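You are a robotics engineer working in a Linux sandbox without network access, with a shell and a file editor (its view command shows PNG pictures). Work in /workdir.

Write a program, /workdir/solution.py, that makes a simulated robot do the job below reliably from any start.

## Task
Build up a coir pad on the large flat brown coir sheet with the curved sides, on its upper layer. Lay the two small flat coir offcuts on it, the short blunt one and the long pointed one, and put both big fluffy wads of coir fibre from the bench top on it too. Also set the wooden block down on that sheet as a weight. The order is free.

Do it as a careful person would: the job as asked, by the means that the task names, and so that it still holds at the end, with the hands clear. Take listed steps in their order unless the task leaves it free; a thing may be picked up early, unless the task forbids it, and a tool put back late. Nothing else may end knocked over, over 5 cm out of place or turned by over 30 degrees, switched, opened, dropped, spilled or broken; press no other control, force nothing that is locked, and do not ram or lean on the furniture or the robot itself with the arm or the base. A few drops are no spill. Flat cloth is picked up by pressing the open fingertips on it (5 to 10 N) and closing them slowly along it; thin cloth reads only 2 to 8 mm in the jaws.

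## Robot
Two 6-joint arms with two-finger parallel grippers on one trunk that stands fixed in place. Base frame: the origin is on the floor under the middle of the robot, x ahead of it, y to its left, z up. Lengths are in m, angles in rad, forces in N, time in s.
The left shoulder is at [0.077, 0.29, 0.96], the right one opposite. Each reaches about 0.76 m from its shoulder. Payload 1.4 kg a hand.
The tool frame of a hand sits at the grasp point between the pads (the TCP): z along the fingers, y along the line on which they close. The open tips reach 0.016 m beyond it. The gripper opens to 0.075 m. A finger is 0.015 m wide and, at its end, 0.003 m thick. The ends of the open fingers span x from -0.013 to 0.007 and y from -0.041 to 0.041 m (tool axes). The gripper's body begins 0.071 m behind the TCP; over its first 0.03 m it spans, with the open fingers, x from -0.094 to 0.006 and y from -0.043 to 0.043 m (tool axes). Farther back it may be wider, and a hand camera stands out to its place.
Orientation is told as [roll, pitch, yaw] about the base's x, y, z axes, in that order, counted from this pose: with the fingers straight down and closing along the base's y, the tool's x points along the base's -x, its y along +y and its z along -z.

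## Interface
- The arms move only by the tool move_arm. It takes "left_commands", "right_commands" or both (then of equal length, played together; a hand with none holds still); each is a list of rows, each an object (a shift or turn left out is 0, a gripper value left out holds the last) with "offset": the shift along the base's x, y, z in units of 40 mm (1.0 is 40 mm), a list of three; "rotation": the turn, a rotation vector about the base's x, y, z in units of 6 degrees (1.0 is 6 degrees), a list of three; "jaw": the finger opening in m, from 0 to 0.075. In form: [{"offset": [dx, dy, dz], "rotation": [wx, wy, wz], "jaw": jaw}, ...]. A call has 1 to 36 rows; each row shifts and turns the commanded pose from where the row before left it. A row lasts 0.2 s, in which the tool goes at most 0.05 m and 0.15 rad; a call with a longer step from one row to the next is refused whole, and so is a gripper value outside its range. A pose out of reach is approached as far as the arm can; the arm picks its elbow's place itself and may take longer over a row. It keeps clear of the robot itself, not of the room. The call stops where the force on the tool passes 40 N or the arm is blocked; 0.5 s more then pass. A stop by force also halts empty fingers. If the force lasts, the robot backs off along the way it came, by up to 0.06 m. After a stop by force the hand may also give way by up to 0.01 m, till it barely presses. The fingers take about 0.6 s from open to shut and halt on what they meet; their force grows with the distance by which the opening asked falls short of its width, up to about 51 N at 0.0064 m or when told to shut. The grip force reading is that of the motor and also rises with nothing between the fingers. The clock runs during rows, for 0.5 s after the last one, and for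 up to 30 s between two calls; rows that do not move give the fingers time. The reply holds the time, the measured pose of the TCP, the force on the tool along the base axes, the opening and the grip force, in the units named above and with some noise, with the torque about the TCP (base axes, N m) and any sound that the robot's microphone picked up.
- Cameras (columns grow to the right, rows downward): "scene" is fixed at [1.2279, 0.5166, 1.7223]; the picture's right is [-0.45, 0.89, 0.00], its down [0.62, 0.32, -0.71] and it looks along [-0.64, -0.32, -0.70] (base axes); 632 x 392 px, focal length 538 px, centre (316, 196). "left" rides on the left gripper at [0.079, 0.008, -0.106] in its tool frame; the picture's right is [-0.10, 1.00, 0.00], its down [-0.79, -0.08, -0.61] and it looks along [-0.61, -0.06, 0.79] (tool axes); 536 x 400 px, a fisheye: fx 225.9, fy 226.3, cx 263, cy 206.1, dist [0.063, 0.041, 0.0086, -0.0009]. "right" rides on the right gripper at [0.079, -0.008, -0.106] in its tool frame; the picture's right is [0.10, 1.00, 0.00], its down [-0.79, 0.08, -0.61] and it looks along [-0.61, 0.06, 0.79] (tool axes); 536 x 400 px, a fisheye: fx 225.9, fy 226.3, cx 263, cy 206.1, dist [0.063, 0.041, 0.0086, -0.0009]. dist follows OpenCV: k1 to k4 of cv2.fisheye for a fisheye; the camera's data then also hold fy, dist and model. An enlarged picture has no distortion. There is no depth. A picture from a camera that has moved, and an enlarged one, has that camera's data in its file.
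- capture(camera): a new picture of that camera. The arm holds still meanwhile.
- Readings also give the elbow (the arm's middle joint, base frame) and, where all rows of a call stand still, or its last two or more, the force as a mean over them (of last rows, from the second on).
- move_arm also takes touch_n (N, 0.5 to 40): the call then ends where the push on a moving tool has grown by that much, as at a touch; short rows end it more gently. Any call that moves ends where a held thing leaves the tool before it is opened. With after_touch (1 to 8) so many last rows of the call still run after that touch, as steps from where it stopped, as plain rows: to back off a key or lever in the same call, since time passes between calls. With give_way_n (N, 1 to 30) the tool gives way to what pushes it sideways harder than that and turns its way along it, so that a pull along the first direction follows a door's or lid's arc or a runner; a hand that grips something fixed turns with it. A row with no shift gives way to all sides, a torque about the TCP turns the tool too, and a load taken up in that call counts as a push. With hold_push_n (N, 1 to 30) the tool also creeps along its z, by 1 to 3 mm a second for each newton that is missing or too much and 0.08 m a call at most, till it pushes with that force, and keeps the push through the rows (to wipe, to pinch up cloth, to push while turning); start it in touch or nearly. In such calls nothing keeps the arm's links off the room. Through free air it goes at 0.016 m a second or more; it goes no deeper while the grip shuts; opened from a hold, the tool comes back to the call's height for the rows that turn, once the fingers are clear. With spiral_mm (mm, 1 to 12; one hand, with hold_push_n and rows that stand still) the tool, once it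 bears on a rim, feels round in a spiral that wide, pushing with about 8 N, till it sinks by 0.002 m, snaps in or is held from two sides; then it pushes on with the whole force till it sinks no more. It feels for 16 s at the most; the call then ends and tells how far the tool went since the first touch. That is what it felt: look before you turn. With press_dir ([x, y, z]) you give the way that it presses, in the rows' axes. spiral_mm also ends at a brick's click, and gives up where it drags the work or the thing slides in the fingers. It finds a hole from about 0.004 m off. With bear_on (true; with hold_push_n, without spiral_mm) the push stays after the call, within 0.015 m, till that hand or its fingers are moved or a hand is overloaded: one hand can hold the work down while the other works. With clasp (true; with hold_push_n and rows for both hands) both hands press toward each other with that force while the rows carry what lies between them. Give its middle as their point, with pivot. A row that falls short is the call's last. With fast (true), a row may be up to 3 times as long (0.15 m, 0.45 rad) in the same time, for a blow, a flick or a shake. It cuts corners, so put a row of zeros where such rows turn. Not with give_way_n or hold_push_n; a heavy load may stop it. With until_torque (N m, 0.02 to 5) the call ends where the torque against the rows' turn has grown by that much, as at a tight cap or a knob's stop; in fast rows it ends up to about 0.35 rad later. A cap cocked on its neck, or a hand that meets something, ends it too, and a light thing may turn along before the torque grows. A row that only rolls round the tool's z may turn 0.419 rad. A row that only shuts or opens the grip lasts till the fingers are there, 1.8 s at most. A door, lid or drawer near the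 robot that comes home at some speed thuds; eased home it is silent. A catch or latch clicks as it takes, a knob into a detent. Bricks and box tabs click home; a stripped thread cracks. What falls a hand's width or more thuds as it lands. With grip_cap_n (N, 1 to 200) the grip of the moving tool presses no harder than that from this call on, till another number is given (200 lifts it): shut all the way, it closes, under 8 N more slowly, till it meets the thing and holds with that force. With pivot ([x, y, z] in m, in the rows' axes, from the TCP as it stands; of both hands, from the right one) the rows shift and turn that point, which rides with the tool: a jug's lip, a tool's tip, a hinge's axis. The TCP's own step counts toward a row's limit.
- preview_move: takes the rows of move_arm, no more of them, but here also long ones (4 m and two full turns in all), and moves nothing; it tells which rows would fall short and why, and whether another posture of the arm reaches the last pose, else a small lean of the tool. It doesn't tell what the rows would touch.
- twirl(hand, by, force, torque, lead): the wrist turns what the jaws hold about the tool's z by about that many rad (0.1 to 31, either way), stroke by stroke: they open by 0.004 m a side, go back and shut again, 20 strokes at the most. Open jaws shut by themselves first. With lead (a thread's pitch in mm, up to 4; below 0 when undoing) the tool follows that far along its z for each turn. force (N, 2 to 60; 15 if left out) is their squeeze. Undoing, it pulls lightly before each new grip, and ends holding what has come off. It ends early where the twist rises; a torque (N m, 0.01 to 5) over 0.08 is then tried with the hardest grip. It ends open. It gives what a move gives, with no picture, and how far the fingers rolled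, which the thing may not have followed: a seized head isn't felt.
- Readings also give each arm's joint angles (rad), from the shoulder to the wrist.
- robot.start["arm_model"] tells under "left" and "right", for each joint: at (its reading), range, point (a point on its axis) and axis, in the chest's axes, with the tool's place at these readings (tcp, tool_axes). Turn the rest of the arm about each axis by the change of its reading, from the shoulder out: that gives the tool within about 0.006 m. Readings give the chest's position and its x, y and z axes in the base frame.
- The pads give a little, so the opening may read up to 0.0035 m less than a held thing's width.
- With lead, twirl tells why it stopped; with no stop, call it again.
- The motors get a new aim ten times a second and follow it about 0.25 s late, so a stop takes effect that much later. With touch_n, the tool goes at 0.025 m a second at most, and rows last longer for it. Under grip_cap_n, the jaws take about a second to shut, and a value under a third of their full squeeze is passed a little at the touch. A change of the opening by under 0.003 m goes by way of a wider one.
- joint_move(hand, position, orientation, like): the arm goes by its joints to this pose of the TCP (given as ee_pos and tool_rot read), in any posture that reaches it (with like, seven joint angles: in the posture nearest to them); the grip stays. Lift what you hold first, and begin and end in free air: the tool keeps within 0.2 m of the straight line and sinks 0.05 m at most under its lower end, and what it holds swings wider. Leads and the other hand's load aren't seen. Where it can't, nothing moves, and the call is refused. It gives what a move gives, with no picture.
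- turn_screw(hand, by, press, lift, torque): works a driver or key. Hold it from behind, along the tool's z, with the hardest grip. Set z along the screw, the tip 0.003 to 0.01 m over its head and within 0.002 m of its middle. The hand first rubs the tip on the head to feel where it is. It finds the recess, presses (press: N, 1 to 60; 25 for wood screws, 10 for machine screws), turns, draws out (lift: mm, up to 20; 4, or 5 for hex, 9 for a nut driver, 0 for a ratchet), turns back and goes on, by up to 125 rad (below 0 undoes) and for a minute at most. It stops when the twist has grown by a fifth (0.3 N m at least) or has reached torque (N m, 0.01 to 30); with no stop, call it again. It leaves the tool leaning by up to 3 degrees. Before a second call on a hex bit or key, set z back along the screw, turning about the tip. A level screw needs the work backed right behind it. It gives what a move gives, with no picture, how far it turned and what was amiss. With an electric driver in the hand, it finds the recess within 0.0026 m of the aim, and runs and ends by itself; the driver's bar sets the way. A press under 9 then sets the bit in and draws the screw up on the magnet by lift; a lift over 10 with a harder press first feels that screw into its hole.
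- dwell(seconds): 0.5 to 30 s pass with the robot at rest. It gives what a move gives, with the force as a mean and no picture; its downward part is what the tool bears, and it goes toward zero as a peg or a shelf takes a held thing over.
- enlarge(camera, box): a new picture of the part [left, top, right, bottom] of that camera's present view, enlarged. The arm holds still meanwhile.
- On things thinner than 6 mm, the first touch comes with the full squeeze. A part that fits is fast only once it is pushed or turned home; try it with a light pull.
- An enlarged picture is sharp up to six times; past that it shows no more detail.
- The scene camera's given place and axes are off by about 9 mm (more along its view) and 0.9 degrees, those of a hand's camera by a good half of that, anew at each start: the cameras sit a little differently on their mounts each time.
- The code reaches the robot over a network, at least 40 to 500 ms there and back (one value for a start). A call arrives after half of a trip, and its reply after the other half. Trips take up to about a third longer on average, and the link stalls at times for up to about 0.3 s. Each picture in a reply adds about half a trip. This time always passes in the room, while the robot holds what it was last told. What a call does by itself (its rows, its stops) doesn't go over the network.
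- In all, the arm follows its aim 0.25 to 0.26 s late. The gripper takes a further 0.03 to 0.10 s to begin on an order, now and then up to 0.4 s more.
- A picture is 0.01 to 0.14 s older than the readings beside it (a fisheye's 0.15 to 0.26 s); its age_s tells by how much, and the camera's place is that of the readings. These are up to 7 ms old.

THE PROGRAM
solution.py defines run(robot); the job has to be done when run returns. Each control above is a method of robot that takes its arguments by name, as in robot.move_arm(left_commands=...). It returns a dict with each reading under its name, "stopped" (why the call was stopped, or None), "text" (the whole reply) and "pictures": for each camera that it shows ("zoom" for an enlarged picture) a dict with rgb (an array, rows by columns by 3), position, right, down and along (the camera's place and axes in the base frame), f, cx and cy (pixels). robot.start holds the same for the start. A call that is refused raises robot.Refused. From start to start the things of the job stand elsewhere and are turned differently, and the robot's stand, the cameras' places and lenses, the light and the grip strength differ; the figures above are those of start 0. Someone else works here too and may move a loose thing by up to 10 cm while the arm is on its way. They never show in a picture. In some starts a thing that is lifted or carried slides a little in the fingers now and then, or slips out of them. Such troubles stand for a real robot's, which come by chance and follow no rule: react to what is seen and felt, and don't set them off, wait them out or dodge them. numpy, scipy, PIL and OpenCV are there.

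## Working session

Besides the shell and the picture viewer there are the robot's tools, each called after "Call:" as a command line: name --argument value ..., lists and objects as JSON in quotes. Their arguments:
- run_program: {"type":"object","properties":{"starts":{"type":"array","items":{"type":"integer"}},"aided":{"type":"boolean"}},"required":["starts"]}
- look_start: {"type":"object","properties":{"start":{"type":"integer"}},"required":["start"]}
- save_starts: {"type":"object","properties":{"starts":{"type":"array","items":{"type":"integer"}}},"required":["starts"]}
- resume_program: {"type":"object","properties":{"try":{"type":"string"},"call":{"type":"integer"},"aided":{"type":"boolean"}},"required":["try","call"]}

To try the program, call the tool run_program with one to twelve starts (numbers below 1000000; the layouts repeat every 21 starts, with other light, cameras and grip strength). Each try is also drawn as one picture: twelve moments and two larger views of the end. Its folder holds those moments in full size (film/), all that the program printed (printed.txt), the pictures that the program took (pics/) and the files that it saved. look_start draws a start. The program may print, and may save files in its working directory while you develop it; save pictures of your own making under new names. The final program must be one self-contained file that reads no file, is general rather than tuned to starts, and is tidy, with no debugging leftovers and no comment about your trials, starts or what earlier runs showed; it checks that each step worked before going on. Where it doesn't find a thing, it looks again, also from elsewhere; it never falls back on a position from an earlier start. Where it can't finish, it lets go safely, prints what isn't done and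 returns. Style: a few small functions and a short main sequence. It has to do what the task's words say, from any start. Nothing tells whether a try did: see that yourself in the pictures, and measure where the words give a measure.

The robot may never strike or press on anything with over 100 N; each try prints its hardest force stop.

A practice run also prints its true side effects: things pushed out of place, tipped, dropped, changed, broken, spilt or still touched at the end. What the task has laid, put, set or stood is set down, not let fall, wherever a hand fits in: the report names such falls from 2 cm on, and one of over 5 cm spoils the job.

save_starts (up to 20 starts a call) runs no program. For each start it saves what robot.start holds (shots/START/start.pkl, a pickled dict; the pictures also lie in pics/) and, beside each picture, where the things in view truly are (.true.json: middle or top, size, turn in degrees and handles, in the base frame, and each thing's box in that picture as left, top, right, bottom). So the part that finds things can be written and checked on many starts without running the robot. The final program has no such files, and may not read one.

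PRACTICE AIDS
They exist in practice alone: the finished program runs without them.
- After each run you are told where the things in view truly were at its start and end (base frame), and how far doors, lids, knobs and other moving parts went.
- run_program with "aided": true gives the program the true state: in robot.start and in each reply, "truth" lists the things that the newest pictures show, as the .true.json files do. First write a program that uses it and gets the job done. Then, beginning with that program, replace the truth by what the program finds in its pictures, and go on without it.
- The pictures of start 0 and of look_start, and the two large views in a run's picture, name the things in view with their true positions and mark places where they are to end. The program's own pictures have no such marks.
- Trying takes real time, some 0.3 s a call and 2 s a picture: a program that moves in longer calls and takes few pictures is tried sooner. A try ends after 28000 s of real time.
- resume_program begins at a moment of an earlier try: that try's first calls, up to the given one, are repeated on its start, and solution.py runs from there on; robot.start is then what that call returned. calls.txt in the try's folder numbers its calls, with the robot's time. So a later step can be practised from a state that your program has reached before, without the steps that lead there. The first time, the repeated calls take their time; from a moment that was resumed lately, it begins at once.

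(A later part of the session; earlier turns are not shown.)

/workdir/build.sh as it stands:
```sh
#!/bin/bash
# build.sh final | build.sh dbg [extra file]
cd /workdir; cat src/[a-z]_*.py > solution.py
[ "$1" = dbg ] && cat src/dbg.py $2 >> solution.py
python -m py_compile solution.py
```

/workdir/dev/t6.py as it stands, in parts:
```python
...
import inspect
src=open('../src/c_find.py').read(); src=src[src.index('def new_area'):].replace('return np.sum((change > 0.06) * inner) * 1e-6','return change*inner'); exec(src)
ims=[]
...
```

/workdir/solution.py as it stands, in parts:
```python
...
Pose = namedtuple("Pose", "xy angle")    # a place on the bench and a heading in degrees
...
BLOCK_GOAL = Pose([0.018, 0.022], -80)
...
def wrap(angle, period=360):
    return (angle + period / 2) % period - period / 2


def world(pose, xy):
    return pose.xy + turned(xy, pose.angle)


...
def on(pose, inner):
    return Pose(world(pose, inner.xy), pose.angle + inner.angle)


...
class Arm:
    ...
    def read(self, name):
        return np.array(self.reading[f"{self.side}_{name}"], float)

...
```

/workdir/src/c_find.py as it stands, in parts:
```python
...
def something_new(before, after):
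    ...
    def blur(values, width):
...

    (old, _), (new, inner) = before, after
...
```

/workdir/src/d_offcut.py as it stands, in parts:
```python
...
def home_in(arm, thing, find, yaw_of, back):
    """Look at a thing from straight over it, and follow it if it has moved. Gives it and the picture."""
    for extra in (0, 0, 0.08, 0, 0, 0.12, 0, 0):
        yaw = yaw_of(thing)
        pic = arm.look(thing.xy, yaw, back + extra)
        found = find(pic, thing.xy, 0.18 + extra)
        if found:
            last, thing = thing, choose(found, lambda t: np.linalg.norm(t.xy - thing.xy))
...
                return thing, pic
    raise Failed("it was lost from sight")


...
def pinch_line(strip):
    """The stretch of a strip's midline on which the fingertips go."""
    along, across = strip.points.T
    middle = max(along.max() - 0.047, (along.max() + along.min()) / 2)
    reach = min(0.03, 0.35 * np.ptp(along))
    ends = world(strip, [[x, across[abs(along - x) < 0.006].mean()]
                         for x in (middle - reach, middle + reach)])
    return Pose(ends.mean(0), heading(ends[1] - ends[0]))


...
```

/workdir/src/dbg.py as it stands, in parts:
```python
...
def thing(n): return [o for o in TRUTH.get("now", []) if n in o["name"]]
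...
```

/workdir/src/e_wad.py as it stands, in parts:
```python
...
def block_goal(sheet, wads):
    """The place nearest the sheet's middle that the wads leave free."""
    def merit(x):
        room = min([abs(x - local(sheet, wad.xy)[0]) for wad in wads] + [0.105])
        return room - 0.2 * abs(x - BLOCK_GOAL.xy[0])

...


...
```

```bash
cd /workdir && sed -n 800,1100p solution.py
```

```text
def rim_point(wad, way):
    """The place just inside a wad's rim in some direction of its own axes."""
    along, across = turned(wad.points, -way).T
    return world(wad, turned([np.percentile(along[abs(across) < 0.015], 98) - 0.032, 0], way))


def rim_grip(arm, wad, way, side, blocks):
    """A pose with one finger on the wad and the other down beside its rim, or None."""
    xy = rim_point(wad, way)
    tilts = itertools.product(range(-8, 41, 4), (12, 17, 22, 27, 32))
    for pitch, roll in sorted(tilts, key=lambda tilt: np.hypot(tilt[0] - 20, 2 * (tilt[1] - 22))):
        rot = attitude(wad.angle + way + 90 * side, pitch, roll * side)
        pos = above(xy, OPEN / 2 * np.sin(np.radians(roll))) + rot.apply(UP) * TIP
        if arm.reaches(pos, rot) and clear_of(blocks, pos, rot):
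            return pos, rot
    return None


def wad_plans(arm, job, wad, goal, way):
    """Pairs of poses in which to take a wad and to set it down, the best first."""
    if abs(wrap(wad.angle - goal.angle)) > 90:
        wad = reversed_patch(wad)
    inward = -turned([1, 0], arm.bearing(goal.xy))
    changes = sorted(itertools.product((0, 0.012, 0.024), range(-30, 31, 10)),
                     key=lambda change: 1000 * change[0] + abs(change[1]))
    ways = sorted(way + np.array([0, 30, -30, 180, 60, -60, 90, -90]),
                  key=lambda way: on_sheet(job.sheet, rim_point(wad, way), -0.01))
    for way, side in itertools.product(ways, (-1, 1)):
        take = rim_grip(arm, wad, way, side, job.blocks)
        for (shift, turn), flip in itertools.product(changes, (0, 180)) if take else ():
            laid = Patch(goal.xy + inward * shift, goal.angle + turn + flip, wad.points)
            put = rim_grip(arm, laid, way, side, job.blocks)
            if put:
                yield take, put
                break


def take_wad(arm, pos, rot):
    creep = np.append(turned([0.006, 0], arm.bearing(pos)), 0)
    arm.travel(pos - creep + UP * 0.034, rot, jaw=OPEN)
    arm.press(8, [{}] * 20)
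    arm.press(4, [{}] * 4)
    arm.stroke(4, 0.01)
    arm.grip(18, 0.0015)


def leave_wad(arm, pos, rot):
    """Set a wad down, and feel from a little higher up whether it still clings to the fingers."""
    across = tool_axes(rot)[:, 1]
    away = across * np.sign(across[2]) * [-1, -1, 1]    # toward the lower finger, and up
    for sideways in (0.01, 0.04, 0.07):
        arm.move(pos, rot, step=0.012, within=0.007)
        arm.release(0.055, away * 0.02)
        arm.via(arm.pos + away * sideways + UP * 0.035, rot, jaw=OPEN, step=0.01)
        arm.play([{"jaw": 0}] * 3, grip_cap_n=18)
        if arm.gap < 0.0015:
            return
    raise Failed("it clings to the fingers")


def put_wad(arm, job):
    """Take the nearest wad that is on the bench to the free end of the sheet."""
    near_end_taken = any(local(job.sheet, wad.xy)[0] < 0.02 for wad in job.wads)
    goal, way = (FAR_WAD_GOAL, -90) if near_end_taken else (NEAR_WAD_GOAL, 0)
    job.blocks = search(arm, job.sheet, BLOCK_SPOTS, job.loose_block)
    wad = choose(search(arm, job.sheet, WAD_SPOTS, job.loose_wads), lambda w: local(job.sheet, w.xy)[0])
    wad, _ = home_in(arm, wad, job.loose_wads, lambda w: -60, 0.2)
    plans = list(itertools.islice(wad_plans(arm, job, wad, on(job.sheet, goal), way), job.tries // 2 + 1))
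    if not plans:
        raise Failed("it is out of reach")
    take, (pos, rot) = plans[-1]
    take_wad(arm, *take)
    arm.rise(0.135, step=0.015)
    arm.via(above(pos, 0.135), rot, step=0.02)
    leave_wad(arm, pos + UP * 0.008, rot)


def check_wad(arm, job):
    job.wads = job.laid_wads(job.survey(arm))
    if len(job.wads) < job.number:
        raise Failed("it is not to be seen on the sheet")
    if job.number == 2 and search(arm, job.sheet, WAD_SPOTS[:1], job.loose_wads):
        raise Failed("it is still on the bench")


# ---------------------------------------------------------------- the block

def block_grip(arm, block, along, pitch, most_roll):
    """A pose with the fingers on the long sides of the block, or None."""
    for roll in sorted(range(-most_roll, most_roll + 1, 4), key=abs):
        rot = attitude(block.angle, pitch, roll)
        pos = above(world(block, [along, 0]), 0.012 + OPEN / 2 * abs(np.sin(np.radians(roll))))
        pos += rot.apply(UP) * TIP * [0, 0, 1]
        if arm.reaches(pos, rot) and arm.reaches(pos + UP * 0.045, rot):
            return pos, rot
    return None


def block_plan(arm, block, goal):
    """Poses in which to take the block and to set it down level, or None."""
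    for most_roll, along in itertools.product((0, 12), (-0.005, -0.018, -0.03)):
        for pitch, flip, turn in itertools.product((24, 16, 32, 8, 0, 40), (0, 180), (0, 10)):
            take = block_grip(arm, Pose(block.xy, block.angle + flip), along, pitch, most_roll)
            put = take and block_grip(arm, Pose(goal.xy, goal.angle + turn), along, pitch, 0)
            if put:
                return take, put
    return None


def block_goal(sheet, wads):
    """The place nearest the sheet's middle that the wads leave free."""
    def merit(x):
        room = min([abs(x - local(sheet, wad.xy)[0]) for wad in wads] + [0.105])
        return room - 0.2 * abs(x - BLOCK_GOAL.xy[0])

    return on(sheet, Pose([max(np.arange(-0.05, 0.11, 0.002), key=merit), BLOCK_GOAL.xy[1]], BLOCK_GOAL.angle))


def swing_round(arm, block):
    """Push the near end of a far block aside, so that it points more toward the shoulder."""
    bearing = arm.bearing(block.xy)
    skew = wrap(block.angle - bearing, 180)
    side, pivot = np.sign(skew), block.xy + turned([0.02, 0], bearing + skew)
    places = [pivot + turned([-0.06, -0.036 * side], bearing + skew + side * turn) for turn in (20, -10, -40)]
    path = [arm.leaning(above(xy, 0.018), bearing - 95 * side, TIP) for xy in places]
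    arm.travel(*path[0], jaw=0)
    for pos, rot in path[1:] + path[1:2]:
        arm.move(pos, rot, step=0.008, within=0.008)
    arm.rise(CLEAR)


def block_offset(arm, block):
    """How far to the side of its supposed place the block appears from just over it."""
    seen, quality = fit_block(arm.picture(), block)
    if quality < 0.8 or np.linalg.norm(seen.xy - block.xy) > 0.03 or abs(seen.angle - block.angle) > 12:
        raise Failed("it is no longer where it was")
    return np.append(turned([0, local(block, seen.xy)[1]], block.angle), 0)


def take_block(arm, pos, rot):
    arm.move(pos + UP * 0.034, rot, within=0.003)
    for _ in range(2):
        arm.move(pos, rot, step=0.01, within=0.03)
    if arm.pos[2] > pos[2] + 0.012:
        raise Failed("the fingers did not pass it")
    arm.grip(200, BLOCK[2] - 0.008)


def leave_block(arm, pos, rot):
    """Carry the block low, bring it in between the wads, and lower it till the sheet bears it."""
    height, lifted = arm.pos[2] - BENCH, arm.pos + UP * 0.035
    arm.move(lifted, arm.eased(lifted, arm.rot), step=0.012, within=0.008)
    arm.via(above(pos - 0.11 * rot.apply([1, 0, 0]), height + 0.028), rot, step=0.02)
    arm.move(above(pos, height + 0.035), rot, step=0.02, within=0.006)
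    arm.move(above(pos, height + 0.01), rot, step=0.01, within=0.04)
    arm.press(3, [{}] * 14)
    arm.check()
    arm.release()
    arm.rise(CLEAR, step=0.015)


def set_block(arm, job):
    """Take the block to the middle of the sheet."""
    goal = block_goal(job.sheet, job.wads)
    block = choose(search(arm, job.sheet, BLOCK_SPOTS, job.loose_block), None)
    block, pic = home_in(arm, block, job.loose_block, lambda b: arm.bearing(b.xy) - 60, 0.17)
    in_the_open = fit_block(pic, block)[1] > 1.4
    if in_the_open or job.grain is None:
        job.grain = block_grain(pic, block)
    plan = block_plan(arm, block, goal)
    if not plan:
        swing_round(arm, block)
        raise Failed("it is out of reach")
    (pos, rot), put = plan
    arm.travel(pos + UP * 0.045, rot, jaw=OPEN, within=0.003)
    if in_the_open and job.tries % 3 < 2:
        pos = pos + 0.6 * block_offset(arm, block)
    take_block(arm, pos, rot)
    leave_block(arm, *put)


def check_block(arm, job):
    pic = job.survey(arm)
    found = [] if job.grain is None else find_grain(pic, job.sheet.xy, 0.22, job.grain)
    if not found or not on_sheet(job.sheet, found[0].xy, 0.045):
        raise Failed("it is not to be seen on the sheet")
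    job.blocks = found
    job.wads = job.laid_wads(pic)


def mend_pad(arm, job):
    """Put back a wad that has been pushed off the sheet."""
    if len(job.wads) < 2:
        put_wad(arm, job)


def check_pad(arm, job):
    check_block(arm, job)
    if len(job.wads) < 2:
        raise Failed("a wad is off the sheet")


# ---------------------------------------------------------------- the job

class Job:
    """What is known of the bench, and how far the work has got."""

    def __init__(self, robot):
        self.robot = robot
        self.sheet, self.face = None, None    # the sheet's pose, and how it last looked
        self.blocks, self.grain = [], None    # where the block was last seen, and its top
        self.wads = []                        # the wads on the sheet
        self.number, self.tries = 1, 0        # which thing of its kind is at hand, and which try

    def get_bearings(self, arm):
        self.sheet = self.sheet or first_sight(self.robot, arm)
        calibrate(arm, self.sheet)
        arm.lift += view_sheet(arm, self.sheet)[2]
        self.face = sheet_face(self.survey(arm), self.sheet)

    def survey(self, arm):
        self.sheet, pic, _ = view_sheet(arm, self.sheet)
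        return pic

    def loose_offcuts(self, pic, near, half):
        return find_offcuts(pic, near, half, self.sheet)

    def loose_wads(self, pic, near, half):
        return [wad for wad in find_wads(pic, near, half, self.sheet, self.blocks)
                if not on_sheet(self.sheet, wad.xy)
                and all(np.linalg.norm(wad.xy - laid.xy) > 0.07 for laid in self.wads)]

    def laid_wads(self, pic):
        return [wad for wad in find_wads(pic, self.sheet.xy, 0.3, self.sheet, self.blocks)
                if on_sheet(self.sheet, wad.xy)]

    def loose_block(self, pic, near, half):
        found = find_block(pic, near, half, self.sheet)
        if self.grain is not None and not (found and fit_block(pic, found[0])[1] > 1.4):
            return find_grain(pic, near, half, self.grain) or found
        return found

    def trouble_in(self, action, *details):
        """Do something, and return what went wrong, if anything."""
        try:
            action(*details)
        except (Failed, self.robot.Refused, cv2.error, ValueError, IndexError) as trouble:
            return trouble
        return None

    def attempt(self, arm, step, check):
        """Repeat a step till its check passes. Returns the last trouble if it never does."""
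        for self.tries in range(TRIES):
            trouble = self.trouble_in(step, arm, self)
            if trouble:
                self.trouble_in(let_go, arm)
            doubt = self.trouble_in(check, arm, self)
            if not doubt:
                return None
        return trouble or doubt

    def work(self, arm, tasks):
        """Let one arm do its tasks and go back to its side."""
        lost = self.trouble_in(self.get_bearings, arm) and self.trouble_in(self.get_bearings, arm)
        for name, self.number, step, check in tasks:
            trouble = lost or self.attempt(arm, step, check)
            if trouble:
                print(f"Not done: {name} ({trouble}).")
        self.trouble_in(arm.park)


def let_go(arm):
    """Set down whatever the hand holds where it is, and get clear."""
    if arm.load:
        for _ in range(2):
            arm.press(2, [{}] * 30)
    if arm.gap > 0.0008:
        arm.release()
    arm.rise(CLEAR, step=0.015)


def run(robot):
    left, right, job = Arm(robot, "left"), Arm(robot, "right"), Job(robot)
    job.trouble_in(left.park)
    job.work(right, [("the first offcut", 1, lay_offcut, check_offcut),
                     ("the second offcut", 2, lay_offcut, check_offcut)])
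    job.work(left, [("the first wad", 1, put_wad, check_wad),
                    ("the second wad", 2, put_wad, check_wad),
                    ("the block", 1, set_block, check_block),
                    ("the whole pad", 1, mend_pad, check_pad)])
```

```bash
cd /workdir && python - <<'EOF'
def sub(f,a,b):
    s=open(f).read()
    assert s.count(a)==1,(f,a,s.count(a))
    open(f,'w').write(s.replace(a,b))
sub('src/c_find.py','''        return cv2.GaussianBlur(values * inner, (0, 0), width) / (cv2.GaussianBlur(inner, (0, 0), width) + 1e-3)
''','''        weight = cv2.GaussianBlur(inner, (0, 0), width) + 1e-3
        return cv2.GaussianBlur(values * inner, (0, 0), width) / weight
''')
sub('src/d_offcut.py','''            if not extra and np.linalg.norm(thing.xy - last.xy) < 0.025 and abs(wrap(yaw_of(thing) - yaw)) < 30:
''','''            steady = np.linalg.norm(thing.xy - last.xy) < 0.025 and abs(wrap(yaw_of(thing) - yaw)) < 30
            if steady and not extra:
''')
sub('src/d_offcut.py','''    ends = world(strip, [[x, across[abs(along - x) < 0.006].mean()] for x in (middle - reach, middle + reach)])
''','''    ends = world(strip, [[x, across[abs(along - x) < 0.006].mean()]
                         for x in (middle - reach, middle + reach)])
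''')
sub('src/e_wad.py','''    return on(sheet, Pose([max(np.arange(-0.05, 0.11, 0.002), key=merit), BLOCK_GOAL.xy[1]], BLOCK_GOAL.angle))
''','''    best = max(np.arange(-0.05, 0.11, 0.002), key=merit)
    return on(sheet, Pose([best, BLOCK_GOAL.xy[1]], BLOCK_GOAL.angle))
''')
EOF
./build.sh final && wc -l solution.py && awk 'length>110' solution.py; grep -n -i "truth\|open(" solution.py
```

```text
1094 solution.py
```

Call:
run_program --starts '[200,201,202,203,204,205,206,207,208,209,210,211]'

```text
start 200: the program ran to its end; ended at 324 s after 209 calls; force stops 0; side effects: none; picture: runs/036_start200/film.png
truly, at the start (base frame, m): narrow coir offcut middle [0.38, -0.3, 0.751], its own corners [[0.338, -0.296, 0.751], [0.35, -0.327, 0.751], [0.418, -0.303, 0.751], [0.414, -0.276, 0.751]], 100% lying open; pale coir ply middle [0.415, -0.079, 0.752], its own corners [[0.246, -0.015, 0.752], [0.249, -0.114, 0.752], [0.582, -0.176, 0.752], [0.587, 0.007, 0.752]], 100% lying open; pointed coir offcut middle [0.267, -0.232, 0.751], its own corners [[0.189, -0.234, 0.751], [0.189, -0.24, 0.751], [0.347, -0.233, 0.751], [0.342, -0.204, 0.751]], 100% lying open; coir wad middle [0.383, 0.113, 0.77]; coir wad middle [0.551, 0.132, 0.763]; wooden pressing block middle [0.563, 0.332, 0.77], turned -6.0 degrees; long coir sheet middle [0.425, -0.079, 0.751], its own corners [[0.226, -0.014, 0.751], [0.228, -0.114, 0.751], [0.622, -0.176, 0.751], [0.629, 0.004, 0.751]], 100% lying open; stapler arm middle [0.345, 0.548, 0.788], turned to -0.0 degrees (shut 0.0, open 5.0); black stapler middle [0.345, 0.55, 0.77], turned -82.0 degrees; plywood glue board middle [0.52, 0.535, 0.754], turned -90.0 degrees
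truly, at the end (base frame, m): narrow coir offcut middle [0.29, -0.077, 0.758], its own corners [[0.275, -0.113, 0.755], [0.308, -0.11, 0.755], [0.303, -0.044, 0.754], [0.277, -0.041, 0.757]], 100% lying open; pale coir ply middle [0.414, -0.081, 0.752], its own corners [[0.245, -0.018, 0.752], [0.248, -0.117, 0.752], [0.581, -0.177, 0.752], [0.586, 0.007, 0.752]], 100% lying open; pointed coir offcut middle [0.402, -0.121, 0.755], its own corners [[0.328, -0.101, 0.753], [0.325, -0.106, 0.754], [0.477, -0.146, 0.755], [0.481, -0.116, 0.753]], 100% lying open; coir wad middle [0.351, -0.053, 0.773]; coir wad middle [0.538, -0.09, 0.765]; wooden pressing block middle [0.449, -0.072, 0.773], turned -80.0 degrees; stapler arm middle [0.345, 0.548, 0.788], turned to -0.0 degrees (shut 0.0, open 5.0); black stapler middle [0.345, 0.55, 0.77], turned -82.0 degrees; plywood glue board middle [0.52, 0.535, 0.754], turned -90.0 degrees; wooden stirring stick middle [0.51, 0.635, 0.753], turned 2.0 degrees; long coir sheet middle [0.424, -0.081, 0.751], its own corners [[0.225, -0.017, 0.751], [0.227, -0.118, 0.751], [0.621, -0.177, 0.751], [0.627, 0.004, 0.751]], 100% lying open; kitchen scale middle [0.43, 0.76, 0.759], turned 90.0 degrees
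truly, parts that move: stapler arm turns from 0 (shut) to 5 (open) degrees: -0 at the start, -0 to -0 on the way, -0 at the end

start 201: the program ran to its end; ended at 401 s after 212 calls; force stops 0; side effects: none; picture: runs/036_start201/film.png
truly, at the start (base frame, m): narrow coir offcut middle [0.38, -0.3, 0.751], its own corners [[0.338, -0.296, 0.751], [0.35, -0.327, 0.751], [0.418, -0.303, 0.751], [0.414, -0.276, 0.751]], 100% lying open; pale coir ply middle [0.415, -0.079, 0.752], its own corners [[0.246, -0.015, 0.752], [0.249, -0.114, 0.752], [0.582, -0.176, 0.752], [0.587, 0.007, 0.752]], 100% lying open; pointed coir offcut middle [0.267, -0.232, 0.751], its own corners [[0.189, -0.234, 0.751], [0.189, -0.24, 0.751], [0.347, -0.233, 0.751], [0.342, -0.204, 0.751]], 100% lying open; coir wad middle [0.383, 0.113, 0.77]; coir wad middle [0.551, 0.132, 0.763]; wooden pressing block middle [0.477, 0.357, 0.77], turned -114.0 degrees; long coir sheet middle [0.425, -0.079, 0.751], its own corners [[0.226, -0.014, 0.751], [0.228, -0.114, 0.751], [0.622, -0.176, 0.751], [0.629, 0.004, 0.751]], 100% lying open; stapler arm middle [0.345, 0.548, 0.788], turned to -0.0 degrees (shut 0.0, open 5.0); black stapler middle [0.345, 0.55, 0.77], turned -82.0 degrees; plywood glue board middle [0.52, 0.535, 0.754], turned -90.0 degrees
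truly, at the end (base frame, m): narrow coir offcut middle [0.285, -0.07, 0.757], its own corners [[0.268, -0.106, 0.755], [0.302, -0.104, 0.755], [0.299, -0.038, 0.755], [0.272, -0.034, 0.756]], 100% lying open; pale coir ply middle [0.412, -0.079, 0.752], its own corners [[0.243, -0.016, 0.752], [0.246, -0.115, 0.752], [0.579, -0.176, 0.752], [0.584, 0.008, 0.752]], 100% lying open; pointed coir offcut middle [0.392, -0.174, 0.764], its own corners [[0.325, -0.181, 0.756], [0.325, -0.183, 0.751], [0.441, -0.15, 0.753], [0.43, -0.136, 0.778]], 70% lying open; coir wad middle [0.337, -0.057, 0.772]; coir wad middle [0.532, -0.09, 0.765]; wooden pressing block middle [0.439, -0.067, 0.772], turned 100.0 degrees; stapler arm middle [0.345, 0.548, 0.788], turned to -0.0 degrees (shut 0.0, open 5.0); black stapler middle [0.345, 0.55, 0.77], turned -82.0 degrees; plywood glue board middle [0.52, 0.535, 0.754], turned -90.0 degrees; wooden stirring stick middle [0.51, 0.635, 0.753], turned 2.0 degrees; long coir sheet middle [0.422, -0.079, 0.751], its own corners [[0.223, -0.015, 0.751], [0.225, -0.116, 0.751], [0.619, -0.176, 0.751], [0.625, 0.005, 0.751]], 100% lying open; kitchen scale middle [0.43, 0.76, 0.759], turned 90.0 degrees
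truly, parts that move: stapler arm turns from 0 (shut) to 5 (open) degrees: -0 at the start, -0 to -0 on the way, -0 at the end

start 202: the program ran to its end; ended at 415 s after 219 calls; force stops 0; side effects: none; picture: runs/036_start202/film.png
truly, at the start (base frame, m): narrow coir offcut middle [0.43, -0.35, 0.751], its own corners [[0.388, -0.346, 0.751], [0.4, -0.377, 0.751], [0.468, -0.353, 0.751], [0.464, -0.326, 0.751]], 100% lying open; pale coir ply middle [0.465, -0.129, 0.752], its own corners [[0.296, -0.065, 0.752], [0.299, -0.164, 0.752], [0.632, -0.226, 0.752], [0.637, -0.043, 0.752]], 100% lying open; pointed coir offcut middle [0.317, -0.282, 0.751], its own corners [[0.239, -0.284, 0.751], [0.239, -0.29, 0.751], [0.397, -0.283, 0.751], [0.392, -0.254, 0.751]], 100% lying open; coir wad middle [0.433, 0.063, 0.77]; coir wad middle [0.601, 0.082, 0.763]; wooden pressing block middle [0.486, 0.295, 0.77], turned -170.0 degrees; long coir sheet middle [0.475, -0.129, 0.751], its own corners [[0.276, -0.064, 0.751], [0.278, -0.164, 0.751], [0.672, -0.226, 0.751], [0.679, -0.046, 0.751]], 100% lying open
truly, at the end (base frame, m): narrow coir offcut middle [0.336, -0.123, 0.757], its own corners [[0.322, -0.161, 0.755], [0.355, -0.156, 0.755], [0.347, -0.09, 0.755], [0.32, -0.088, 0.755]], 100% lying open; pale coir ply middle [0.46, -0.132, 0.752], its own corners [[0.291, -0.071, 0.752], [0.295, -0.17, 0.752], [0.629, -0.226, 0.752], [0.631, -0.042, 0.752]], 100% lying open; pointed coir offcut middle [0.439, -0.173, 0.756], its own corners [[0.367, -0.145, 0.753], [0.364, -0.15, 0.753], [0.507, -0.205, 0.764], [0.515, -0.176, 0.764]], 100% lying open; coir wad middle [0.386, -0.107, 0.773]; coir wad middle [0.585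, -0.138, 0.765]; wooden pressing block middle [0.486, -0.117, 0.773], turned 112.0 degrees; stapler arm middle [0.395, 0.498, 0.788], turned to -0.0 degrees (shut 0.0, open 5.0); black stapler middle [0.395, 0.5, 0.77], turned -82.0 degrees; plywood glue board middle [0.57, 0.485, 0.754], turned -90.0 degrees; wooden stirring stick middle [0.56, 0.585, 0.753], turned 2.0 degrees; long coir sheet middle [0.471, -0.131, 0.751], its own corners [[0.271, -0.07, 0.751], [0.274, -0.17, 0.751], [0.669, -0.226, 0.751], [0.673, -0.045, 0.751]], 100% lying open; kitchen scale middle [0.48, 0.71, 0.759], turned 90.0 degrees
truly, parts that move: stapler arm turns from 0 (shut) to 5 (open) degrees: -0 at the start, -0 to -0 on the way, -0 at the end

start 203: the program ran to its end; ended at 344 s after 209 calls; force stops 0; side effects: none; picture: runs/036_start203/film.png
truly, at the start (base frame, m): narrow coir offcut middle [0.38, -0.25, 0.751], its own corners [[0.338, -0.246, 0.751], [0.35, -0.277, 0.751], [0.418, -0.253, 0.751], [0.414, -0.226, 0.751]], 100% lying open; pale coir ply middle [0.415, -0.029, 0.752], its own corners [[0.246, 0.035, 0.752], [0.249, -0.064, 0.752], [0.582, -0.126, 0.752], [0.587, 0.057, 0.752]], 100% lying open; pointed coir offcut middle [0.267, -0.182, 0.751], its own corners [[0.189, -0.184, 0.751], [0.189, -0.19, 0.751], [0.347, -0.183, 0.751], [0.342, -0.154, 0.751]], 100% lying open; coir wad middle [0.383, 0.163, 0.77]; coir wad middle [0.551, 0.182, 0.763]; wooden pressing block middle [0.44, 0.368, 0.77], turned 14.0 degrees; long coir sheet middle [0.425, -0.029, 0.751], its own corners [[0.226, 0.036, 0.751], [0.228, -0.064, 0.751], [0.622, -0.126, 0.751], [0.629, 0.054, 0.751]], 100% lying open; sponge middle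 [0.7, -0.086, 0.766]; stapler arm middle [0.345, 0.598, 0.788], turned to -0.0 degrees (shut 0.0, open 5.0)
truly, at the end (base frame, m): narrow coir offcut middle [0.291, -0.03, 0.757], its own corners [[0.276, -0.067, 0.755], [0.309, -0.063, 0.755], [0.304, 0.003, 0.755], [0.276, 0.005, 0.755]], 100% lying open; pale coir ply middle [0.412, -0.031, 0.752], its own corners [[0.242, 0.028, 0.752], [0.247, -0.071, 0.752], [0.582, -0.124, 0.752], [0.582, 0.06, 0.752]], 100% lying open; pointed coir offcut middle [0.4, -0.078, 0.758], its own corners [[0.332, -0.048, 0.753], [0.329, -0.052, 0.753], [0.466, -0.109, 0.754], [0.471, -0.079, 0.755]], 100% lying open; coir wad middle [0.351, -0.011, 0.773]; coir wad middle [0.543, -0.033, 0.765]; wooden pressing block middle [0.447, -0.018, 0.772], turned -78.0 degrees; stapler arm middle [0.345, 0.598, 0.788], turned to -0.0 degrees (shut 0.0, open 5.0); black stapler middle [0.345, 0.6, 0.77], turned -82.0 degrees; plywood glue board middle [0.52, 0.585, 0.754], turned -90.0 degrees; wooden stirring stick middle [0.51, 0.685, 0.753], turned 2.0 degrees
truly, parts that move: stapler arm turns from 0 (shut) to 5 (open) degrees: -0 at the start, -0 to -0 on the way, -0 at the end

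start 204: the program ran to its end; ended at 369 s after 222 calls; force stops 0; side effects: none; picture: runs/036_start204/film.png
truly, at the start (base frame, m): narrow coir offcut middle [0.38, -0.3, 0.751], its own corners [[0.338, -0.296, 0.751], [0.35, -0.327, 0.751], [0.418, -0.303, 0.751], [0.414, -0.276, 0.751]], 100% lying open; pale coir ply middle [0.415, -0.079, 0.752], its own corners [[0.246, -0.015, 0.752], [0.249, -0.114, 0.752], [0.582, -0.176, 0.752], [0.587, 0.007, 0.752]], 100% lying open; pointed coir offcut middle [0.267, -0.232, 0.751], its own corners [[0.189, -0.234, 0.751], [0.189, -0.24, 0.751], [0.347, -0.233, 0.751], [0.342, -0.204, 0.751]], 100% lying open; coir wad middle [0.383, 0.113, 0.77]; coir wad middle [0.551, 0.132, 0.763]; wooden pressing block middle [0.591, 0.273, 0.77], turned 85.0 degrees; long coir sheet middle [0.425, -0.079, 0.751], its own corners [[0.226, -0.014, 0.751], [0.228, -0.114, 0.751], [0.622, -0.176, 0.751], [0.629, 0.004, 0.751]], 100% lying open; stapler arm middle [0.345, 0.548, 0.788], turned to -0.0 degrees (shut 0.0, open 5.0); black stapler middle [0.345, 0.55, 0.77], turned -82.0 degrees; plywood glue board middle [0.52, 0.535, 0.754], turned -90.0 degrees
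truly, at the end (base frame, m): narrow coir offcut middle [0.271, -0.042, 0.761], its own corners [[0.262, -0.077, 0.753], [0.292, -0.067, 0.759], [0.284, -0.011, 0.753], [0.257, -0.006, 0.755]], 100% lying open; pale coir ply middle [0.41, -0.077, 0.752], its own corners [[0.243, -0.01, 0.752], [0.243, -0.108, 0.752], [0.574, -0.179, 0.752], [0.584, 0.005, 0.752]], 100% lying open; pointed coir offcut middle [0.388, -0.127, 0.757], its own corners [[0.32, -0.097, 0.753], [0.317, -0.102, 0.753], [0.453, -0.16, 0.756], [0.462, -0.131, 0.757]], 100% lying open; coir wad middle [0.327, -0.053, 0.772]; coir wad middle [0.514, -0.093, 0.765]; wooden pressing block middle [0.424, -0.062, 0.772], turned -81.0 degrees; stapler arm middle [0.345, 0.548, 0.788], turned to -0.0 degrees (shut 0.0, open 5.0); black stapler middle [0.345, 0.55, 0.77], turned -82.0 degrees; plywood glue board middle [0.52, 0.535, 0.754], turned -90.0 degrees; wooden stirring stick middle [0.51, 0.635, 0.753], turned 2.0 degrees; long coir sheet middle [0.42, -0.077, 0.751], its own corners [[0.223, -0.008, 0.751], [0.222, -0.108, 0.751], [0.614, -0.18, 0.751], [0.626, 0.001, 0.751]], 100% lying open; kitchen scale middle [0.43, 0.76, 0.759], turned 90.0 degrees
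truly, parts that move: stapler arm turns from 0 (shut) to 5 (open) degrees: -0 at the start, -0 to -0 on the way, -0 at the end

start 205: the program ran to its end; ended at 460 s after 229 calls; force stops 0; side effects: none; picture: runs/036_start205/film.png
truly, at the start (base frame, m): narrow coir offcut middle [0.38, -0.3, 0.751], its own corners [[0.338, -0.296, 0.751], [0.35, -0.327, 0.751], [0.418, -0.303, 0.751], [0.414, -0.276, 0.751]], 100% lying open; pale coir ply middle [0.415, -0.079, 0.752], its own corners [[0.246, -0.015, 0.752], [0.249, -0.114, 0.752], [0.582, -0.176, 0.752], [0.587, 0.007, 0.752]], 100% lying open; pointed coir offcut middle [0.267, -0.232, 0.751], its own corners [[0.189, -0.234, 0.751], [0.189, -0.24, 0.751], [0.347, -0.233, 0.751], [0.342, -0.204, 0.751]], 100% lying open; coir wad middle [0.383, 0.113, 0.77]; coir wad middle [0.551, 0.132, 0.763]; wooden pressing block middle [0.466, 0.346, 0.77], turned -60.0 degrees; long coir sheet middle [0.425, -0.079, 0.751], its own corners [[0.226, -0.014, 0.751], [0.228, -0.114, 0.751], [0.622, -0.176, 0.751], [0.629, 0.004, 0.751]], 100% lying open; sponge middle [0.7, -0.117, 0.766]
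truly, at the end (base frame, m): narrow coir offcut middle [0.293, -0.078, 0.757], its own corners [[0.288, -0.117, 0.755], [0.319, -0.106, 0.755], [0.297, -0.043, 0.755], [0.27, -0.048, 0.756]], 100% lying open; pale coir ply middle [0.418, -0.086, 0.752], its own corners [[0.247, -0.028, 0.752], [0.253, -0.126, 0.752], [0.588, -0.178, 0.752], [0.588, 0.006, 0.752]], 100% lying open; pointed coir offcut middle [0.389, -0.137, 0.757], its own corners [[0.324, -0.101, 0.753], [0.32, -0.105, 0.753], [0.451, -0.176, 0.755], [0.462, -0.149, 0.753]], 100% lying open; coir wad middle [0.343, -0.059, 0.773]; coir wad middle [0.537, -0.096, 0.765]; wooden pressing block middle [0.443, -0.074, 0.772], turned -79.0 degrees; stapler arm middle [0.345, 0.548, 0.788], turned to -0.0 degrees (shut 0.0, open 5.0); black stapler middle [0.345, 0.55, 0.77], turned -82.0 degrees; plywood glue board middle [0.52, 0.535, 0.754], turned -90.0 degrees; wooden stirring stick middle [0.51, 0.635, 0.753], turned 2.0 degrees; long coir sheet middle [0.428, -0.086, 0.751], its own corners [[0.227, -0.027, 0.751], [0.232, -0.127, 0.751], [0.628, -0.177, 0.751], [0.629, 0.004, 0.751]], 100% lying open; kitchen scale middle [0.43, 0.76, 0.759], turned 90.0 degrees
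truly, parts that move: stapler arm turns from 0 (shut) to 5 (open) degrees: -0 at the start, -0 to -0 on the way, -0 at the end

start 206: the program ran to its end; ended at 428 s after 239 calls; force stops 0; side effects: none; picture: runs/036_start206/film.png
truly, at the start (base frame, m): narrow coir offcut middle [0.38, -0.3, 0.751], its own corners [[0.338, -0.296, 0.751], [0.35, -0.327, 0.751], [0.418, -0.303, 0.751], [0.414, -0.276, 0.751]], 100% lying open; pale coir ply middle [0.415, -0.079, 0.752], its own corners [[0.246, -0.015, 0.752], [0.249, -0.114, 0.752], [0.582, -0.176, 0.752], [0.587, 0.007, 0.752]], 100% lying open; pointed coir offcut middle [0.267, -0.232, 0.751], its own corners [[0.189, -0.234, 0.751], [0.189, -0.24, 0.751], [0.347, -0.233, 0.751], [0.342, -0.204, 0.751]], 100% lying open; coir wad middle [0.383, 0.113, 0.77]; coir wad middle [0.551, 0.132, 0.763]; wooden pressing block middle [0.534, 0.305, 0.77], turned -136.0 degrees; long coir sheet middle [0.425, -0.079, 0.751], its own corners [[0.226, -0.014, 0.751], [0.228, -0.114, 0.751], [0.622, -0.176, 0.751], [0.629, 0.004, 0.751]], 100% lying open; stapler arm middle [0.345, 0.548, 0.788], turned to -0.0 degrees (shut 0.0, open 5.0); black stapler middle [0.345, 0.55, 0.77], turned -82.0 degrees; plywood glue board middle [0.52, 0.535, 0.754], turned -90.0 degrees
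truly, at the end (base frame, m): narrow coir offcut middle [0.289, -0.078, 0.757], its own corners [[0.275, -0.115, 0.754], [0.308, -0.111, 0.755], [0.302, -0.045, 0.755], [0.274, -0.043, 0.756]], 100% lying open; pale coir ply middle [0.413, -0.083, 0.752], its own corners [[0.244, -0.02, 0.752], [0.247, -0.119, 0.752], [0.581, -0.18, 0.752], [0.586, 0.004, 0.752]], 100% lying open; pointed coir offcut middle [0.39, -0.131, 0.757], its own corners [[0.325, -0.096, 0.753], [0.322, -0.1, 0.753], [0.452, -0.17, 0.755], [0.463, -0.142, 0.755]], 100% lying open; coir wad middle [0.34, -0.056, 0.773]; coir wad middle [0.524, -0.094, 0.765]; wooden pressing block middle [0.431, -0.069, 0.772], turned 101.0 degrees; stapler arm middle [0.345, 0.548, 0.788], turned to -0.0 degrees (shut 0.0, open 5.0); black stapler middle [0.345, 0.55, 0.77], turned -82.0 degrees; plywood glue board middle [0.52, 0.535, 0.754], turned -90.0 degrees; wooden stirring stick middle [0.51, 0.635, 0.753], turned 2.0 degrees; long coir sheet middle [0.424, -0.083, 0.751], its own corners [[0.225, -0.019, 0.751], [0.226, -0.119, 0.751], [0.621, -0.18, 0.751], [0.627, 0.001, 0.751]], 100% lying open
truly, parts that move: stapler arm turns from 0 (shut) to 5 (open) degrees: -0 at the start, -0 to -0 on the way, -0 at the end

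start 207: the program ran to its end; ended at 352 s after 220 calls; force stops 0; side effects: none; picture: runs/036_start207/film.png
truly, at the start (base frame, m): narrow coir offcut middle [0.43, -0.25, 0.751], its own corners [[0.388, -0.246, 0.751], [0.4, -0.277, 0.751], [0.468, -0.253, 0.751], [0.464, -0.226, 0.751]], 100% lying open; pale coir ply middle [0.465, -0.029, 0.752], its own corners [[0.296, 0.035, 0.752], [0.299, -0.064, 0.752], [0.632, -0.126, 0.752], [0.637, 0.057, 0.752]], 100% lying open; pointed coir offcut middle [0.317, -0.182, 0.751], its own corners [[0.239, -0.184, 0.751], [0.239, -0.19, 0.751], [0.397, -0.183, 0.751], [0.392, -0.154, 0.751]], 100% lying open; coir wad middle [0.433, 0.163, 0.77]; coir wad middle [0.601, 0.182, 0.763]; wooden pressing block middle [0.449, 0.395, 0.77], turned -57.0 degrees; long coir sheet middle [0.475, -0.029, 0.751], its own corners [[0.276, 0.036, 0.751], [0.278, -0.064, 0.751], [0.672, -0.126, 0.751], [0.679, 0.054, 0.751]], 100% lying open; stapler arm middle [0.395, 0.598, 0.788], turned to -0.0 degrees (shut 0.0, open 5.0); black stapler middle [0.395, 0.6, 0.77], turned -82.0 degrees; plywood glue board middle [0.57, 0.585, 0.754], turned -90.0 degrees
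truly, at the end (base frame, m): narrow coir offcut middle [0.309, -0.021, 0.759], its own corners [[0.318, -0.059, 0.753], [0.342, -0.039, 0.762], [0.305, 0.014, 0.753], [0.28, 0.004, 0.752]], 100% lying open; pale coir ply middle [0.466, -0.032, 0.752], its own corners [[0.298, 0.031, 0.752], [0.301, -0.068, 0.752], [0.634, -0.129, 0.752], [0.639, 0.055, 0.752]], 100% lying open; pointed coir offcut middle [0.452, -0.078, 0.757], its own corners [[0.382, -0.047, 0.753], [0.379, -0.051, 0.754], [0.518, -0.113, 0.768], [0.526, -0.084, 0.768]], 100% lying open; coir wad middle [0.392, -0.007, 0.773]; coir wad middle [0.598, -0.035, 0.765]; wooden pressing block middle [0.498, -0.018, 0.773], turned -80.0 degrees; stapler arm middle [0.395, 0.598, 0.788], turned to -0.0 degrees (shut 0.0, open 5.0); black stapler middle [0.395, 0.6, 0.77], turned -82.0 degrees; plywood glue board middle [0.57, 0.585, 0.754], turned -90.0 degrees
truly, parts that move: stapler arm turns from 0 (shut) to 5 (open) degrees: -0 at the start, -0 to -0 on the way, -0 at the end

start 208: the program ran to its end; ended at 351 s after 223 calls; force stops 0; side effects: none; picture: runs/036_start208/film.png
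truly, at the start (base frame, m): narrow coir offcut middle [0.48, -0.3, 0.751], its own corners [[0.438, -0.296, 0.751], [0.45, -0.327, 0.751], [0.518, -0.303, 0.751], [0.514, -0.276, 0.751]], 100% lying open; pale coir ply middle [0.515, -0.079, 0.752], its own corners [[0.346, -0.015, 0.752], [0.349, -0.114, 0.752], [0.682, -0.176, 0.752], [0.687, 0.007, 0.752]], 100% lying open; pointed coir offcut middle [0.367, -0.232, 0.751], its own corners [[0.289, -0.234, 0.751], [0.289, -0.24, 0.751], [0.447, -0.233, 0.751], [0.442, -0.204, 0.751]], 100% lying open; coir wad middle [0.483, 0.113, 0.77]; coir wad middle [0.651, 0.132, 0.763]; wooden pressing block middle [0.558, 0.373, 0.77], turned 89.0 degrees; long coir sheet middle [0.525, -0.079, 0.751], its own corners [[0.326, -0.014, 0.751], [0.328, -0.114, 0.751], [0.722, -0.176, 0.751], [0.729, 0.004, 0.751]], 100% lying open
truly, at the end (base frame, m): narrow coir offcut middle [0.398, -0.097, 0.757], its own corners [[0.384, -0.134, 0.755], [0.418, -0.13, 0.755], [0.409, -0.063, 0.755], [0.382, -0.062, 0.756]], 100% lying open; pale coir ply middle [0.513, -0.095, 0.752], its own corners [[0.339, -0.045, 0.752], [0.35, -0.143, 0.752], [0.687, -0.178, 0.752], [0.677, 0.006, 0.752]], 100% lying open; pointed coir offcut middle [0.513, -0.152, 0.757], its own corners [[0.44, -0.138, 0.756], [0.438, -0.143, 0.756], [0.585, -0.17, 0.754], [0.586, -0.14, 0.753]], 100% lying open; coir wad middle [0.439, -0.085, 0.777]; coir wad middle [0.62, -0.097, 0.765]; wooden pressing block middle [0.527, -0.071, 0.772], turned -77.0 degrees; stapler arm middle [0.445, 0.548, 0.788], turned to -0.0 degrees (shut 0.0, open 5.0); black stapler middle [0.445, 0.55, 0.77], turned -82.0 degrees; plywood glue board middle [0.62,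 0.535, 0.754], turned -90.0 degrees
truly, parts that move: stapler arm turns from 0 (shut) to 5 (open) degrees: -0 at the start, -0 to -0 on the way, -0 at the end

start 209: the program ran to its end; ended at 355 s after 212 calls; force stops 0; side effects: none; picture: runs/036_start209/film.png
truly, at the start (base frame, m): narrow coir offcut middle [0.38, -0.3, 0.751], its own corners [[0.338, -0.296, 0.751], [0.35, -0.327, 0.751], [0.418, -0.303, 0.751], [0.414, -0.276, 0.751]], 100% lying open; pale coir ply middle [0.415, -0.079, 0.752], its own corners [[0.246, -0.015, 0.752], [0.249, -0.114, 0.752], [0.582, -0.176, 0.752], [0.587, 0.007, 0.752]], 100% lying open; pointed coir offcut middle [0.267, -0.232, 0.751], its own corners [[0.189, -0.234, 0.751], [0.189, -0.24, 0.751], [0.347, -0.233, 0.751], [0.342, -0.204, 0.751]], 100% lying open; coir wad middle [0.383, 0.113, 0.77]; coir wad middle [0.551, 0.132, 0.763]; wooden pressing block middle [0.382, 0.316, 0.77], turned -8.0 degrees; long coir sheet middle [0.425, -0.079, 0.751], its own corners [[0.226, -0.014, 0.751], [0.228, -0.114, 0.751], [0.622, -0.176, 0.751], [0.629, 0.004, 0.751]], 100% lying open
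truly, at the end (base frame, m): narrow coir offcut middle [0.287, -0.085, 0.757], its own corners [[0.272, -0.121, 0.755], [0.306, -0.118, 0.755], [0.3, -0.052, 0.755], [0.273, -0.049, 0.755]], 100% lying open; pale coir ply middle [0.414, -0.086, 0.752], its own corners [[0.244, -0.027, 0.752], [0.249, -0.126, 0.752], [0.584, -0.18, 0.752], [0.585, 0.004, 0.752]], 100% lying open; pointed coir offcut middle [0.401, -0.13, 0.755], its own corners [[0.33, -0.099, 0.753], [0.327, -0.104, 0.754], [0.469, -0.165, 0.76], [0.478, -0.136, 0.761]], 100% lying open; coir wad middle [0.34, -0.061, 0.773]; coir wad middle [0.534, -0.097, 0.765]; wooden pressing block middle [0.437, -0.075, 0.773], turned -78.0 degrees; stapler arm middle [0.345, 0.548, 0.788], turned to -0.0 degrees (shut 0.0, open 5.0); black stapler middle [0.345, 0.55, 0.77], turned -82.0 degrees; plywood glue board middle [0.52, 0.535, 0.754], turned -90.0 degrees; wooden stirring stick middle [0.51, 0.635, 0.753], turned 2.0 degrees; long coir sheet middle [0.425, -0.086, 0.751], its own corners [[0.224, -0.027, 0.751], [0.228, -0.127, 0.751], [0.624, -0.179, 0.751], [0.626, 0.002, 0.751]], 100% lying open; kitchen scale middle [0.43, 0.76, 0.759], turned 90.0 degrees
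truly, parts that move: stapler arm turns from 0 (shut) to 5 (open) degrees: -0 at the start, -0 to -0 on the way, -0 at the end

start 210: the program ran to its end; ended at 340 s after 216 calls; force stops 0; side effects: none; picture: runs/036_start210/film.png
truly, at the start (base frame, m): narrow coir offcut middle [0.48, -0.25, 0.751], its own corners [[0.438, -0.246, 0.751], [0.45, -0.277, 0.751], [0.518, -0.253, 0.751], [0.514, -0.226, 0.751]], 100% lying open; pale coir ply middle [0.515, -0.029, 0.752], its own corners [[0.346, 0.035, 0.752], [0.349, -0.064, 0.752], [0.682, -0.126, 0.752], [0.687, 0.057, 0.752]], 100% lying open; pointed coir offcut middle [0.367, -0.182, 0.751], its own corners [[0.289, -0.184, 0.751], [0.289, -0.19, 0.751], [0.447, -0.183, 0.751], [0.442, -0.154, 0.751]], 100% lying open; coir wad middle [0.483, 0.163, 0.77]; coir wad middle [0.651, 0.182, 0.763]; wooden pressing block middle [0.641, 0.409, 0.77], turned -167.0 degrees; long coir sheet middle [0.525, -0.029, 0.751], its own corners [[0.326, 0.036, 0.751], [0.328, -0.064, 0.751], [0.722, -0.126, 0.751], [0.729, 0.054, 0.751]], 100% lying open
truly, at the end (base frame, m): narrow coir offcut middle [0.39, -0.041, 0.757], its own corners [[0.376, -0.078, 0.754], [0.409, -0.074, 0.755], [0.403, -0.008, 0.755], [0.375, -0.006, 0.755]], 100% lying open; pale coir ply middle [0.515, -0.042, 0.752], its own corners [[0.344, 0.014, 0.752], [0.351, -0.085, 0.752], [0.686, -0.131, 0.752], [0.683, 0.052, 0.752]], 100% lying open; pointed coir offcut middle [0.527, -0.093, 0.758], its own corners [[0.458, -0.073, 0.753], [0.456, -0.077, 0.753], [0.593, -0.115, 0.753], [0.595, -0.085, 0.753]], 100% lying open; coir wad middle [0.443, -0.031, 0.772]; coir wad middle [0.638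, -0.042, 0.765]; wooden pressing block middle [0.539, -0.026, 0.773], turned 104.0 degrees; stapler arm middle [0.445, 0.598, 0.788], turned to -0.0 degrees (shut 0.0, open 5.0); black stapler middle [0.445, 0.6, 0.77], turned -82.0 degrees; plywood glue board middle [0.62, 0.585, 0.754], turned -90.0 degrees
truly, parts that move: stapler arm turns from 0 (shut) to 5 (open) degrees: -0 at the start, -0 to -0 on the way, -0 at the end

start 211: the program ran to its end; ended at 356 s after 222 calls; force stops 0; side effects: none; picture: runs/036_start211/film.png
truly, at the start (base frame, m): narrow coir offcut middle [0.43, -0.3, 0.751], its own corners [[0.388, -0.296, 0.751], [0.4, -0.327, 0.751], [0.468, -0.303, 0.751], [0.464, -0.276, 0.751]], 100% lying open; pale coir ply middle [0.465, -0.079, 0.752], its own corners [[0.296, -0.015, 0.752], [0.299, -0.114, 0.752], [0.632, -0.176, 0.752], [0.637, 0.007, 0.752]], 100% lying open; pointed coir offcut middle [0.317, -0.232, 0.751], its own corners [[0.239, -0.234, 0.751], [0.239, -0.24, 0.751], [0.397, -0.233, 0.751], [0.392, -0.204, 0.751]], 100% lying open; coir wad middle [0.433, 0.113, 0.77]; coir wad middle [0.601, 0.132, 0.763]; wooden pressing block middle [0.53, 0.337, 0.77], turned 116.0 degrees; long coir sheet middle [0.475, -0.079, 0.751], its own corners [[0.276, -0.014, 0.751], [0.278, -0.114, 0.751], [0.672, -0.176, 0.751], [0.679, 0.004, 0.751]], 100% lying open
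truly, at the end (base frame, m): narrow coir offcut middle [0.358, -0.078, 0.758], its own corners [[0.347, -0.114, 0.753], [0.379, -0.107, 0.755], [0.368, -0.046, 0.754], [0.341, -0.045, 0.754]], 100% lying open; pale coir ply middle [0.479, -0.089, 0.752], its own corners [[0.309, -0.031, 0.752], [0.314, -0.13, 0.752], [0.649, -0.181, 0.752], [0.649, 0.002, 0.752]], 100% lying open; pointed coir offcut middle [0.493, -0.149, 0.758], its own corners [[0.419, -0.14, 0.757], [0.417, -0.145, 0.757], [0.565, -0.162, 0.755], [0.564, -0.132, 0.753]], 100% lying open; coir wad middle [0.415, -0.082, 0.772]; coir wad middle [0.598, -0.09, 0.765]; wooden pressing block middle [0.505, -0.078, 0.772], turned 109.0 degrees; stapler arm middle [0.395, 0.548, 0.788], turned to -0.0 degrees (shut 0.0, open 5.0); black stapler middle [0.395, 0.55, 0.77], turned -82.0 degrees; plywood glue board middle [0.57, 0.535, 0.754], turned -90.0 degrees; wooden stirring stick middle [0.56, 0.635, 0.753], turned 2.0 degrees; long coir sheet middle [0.49, -0.089, 0.751], its own corners [[0.289, -0.031, 0.751], [0.293, -0.131, 0.751], [0.689, -0.18, 0.751], [0.69, 0.0, 0.751]], 100% lying open
truly, parts that move: stapler arm turns from 0 (shut) to 5 (open) degrees: -0 at the start, -0 to -0 on the way, -0 at the end
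```

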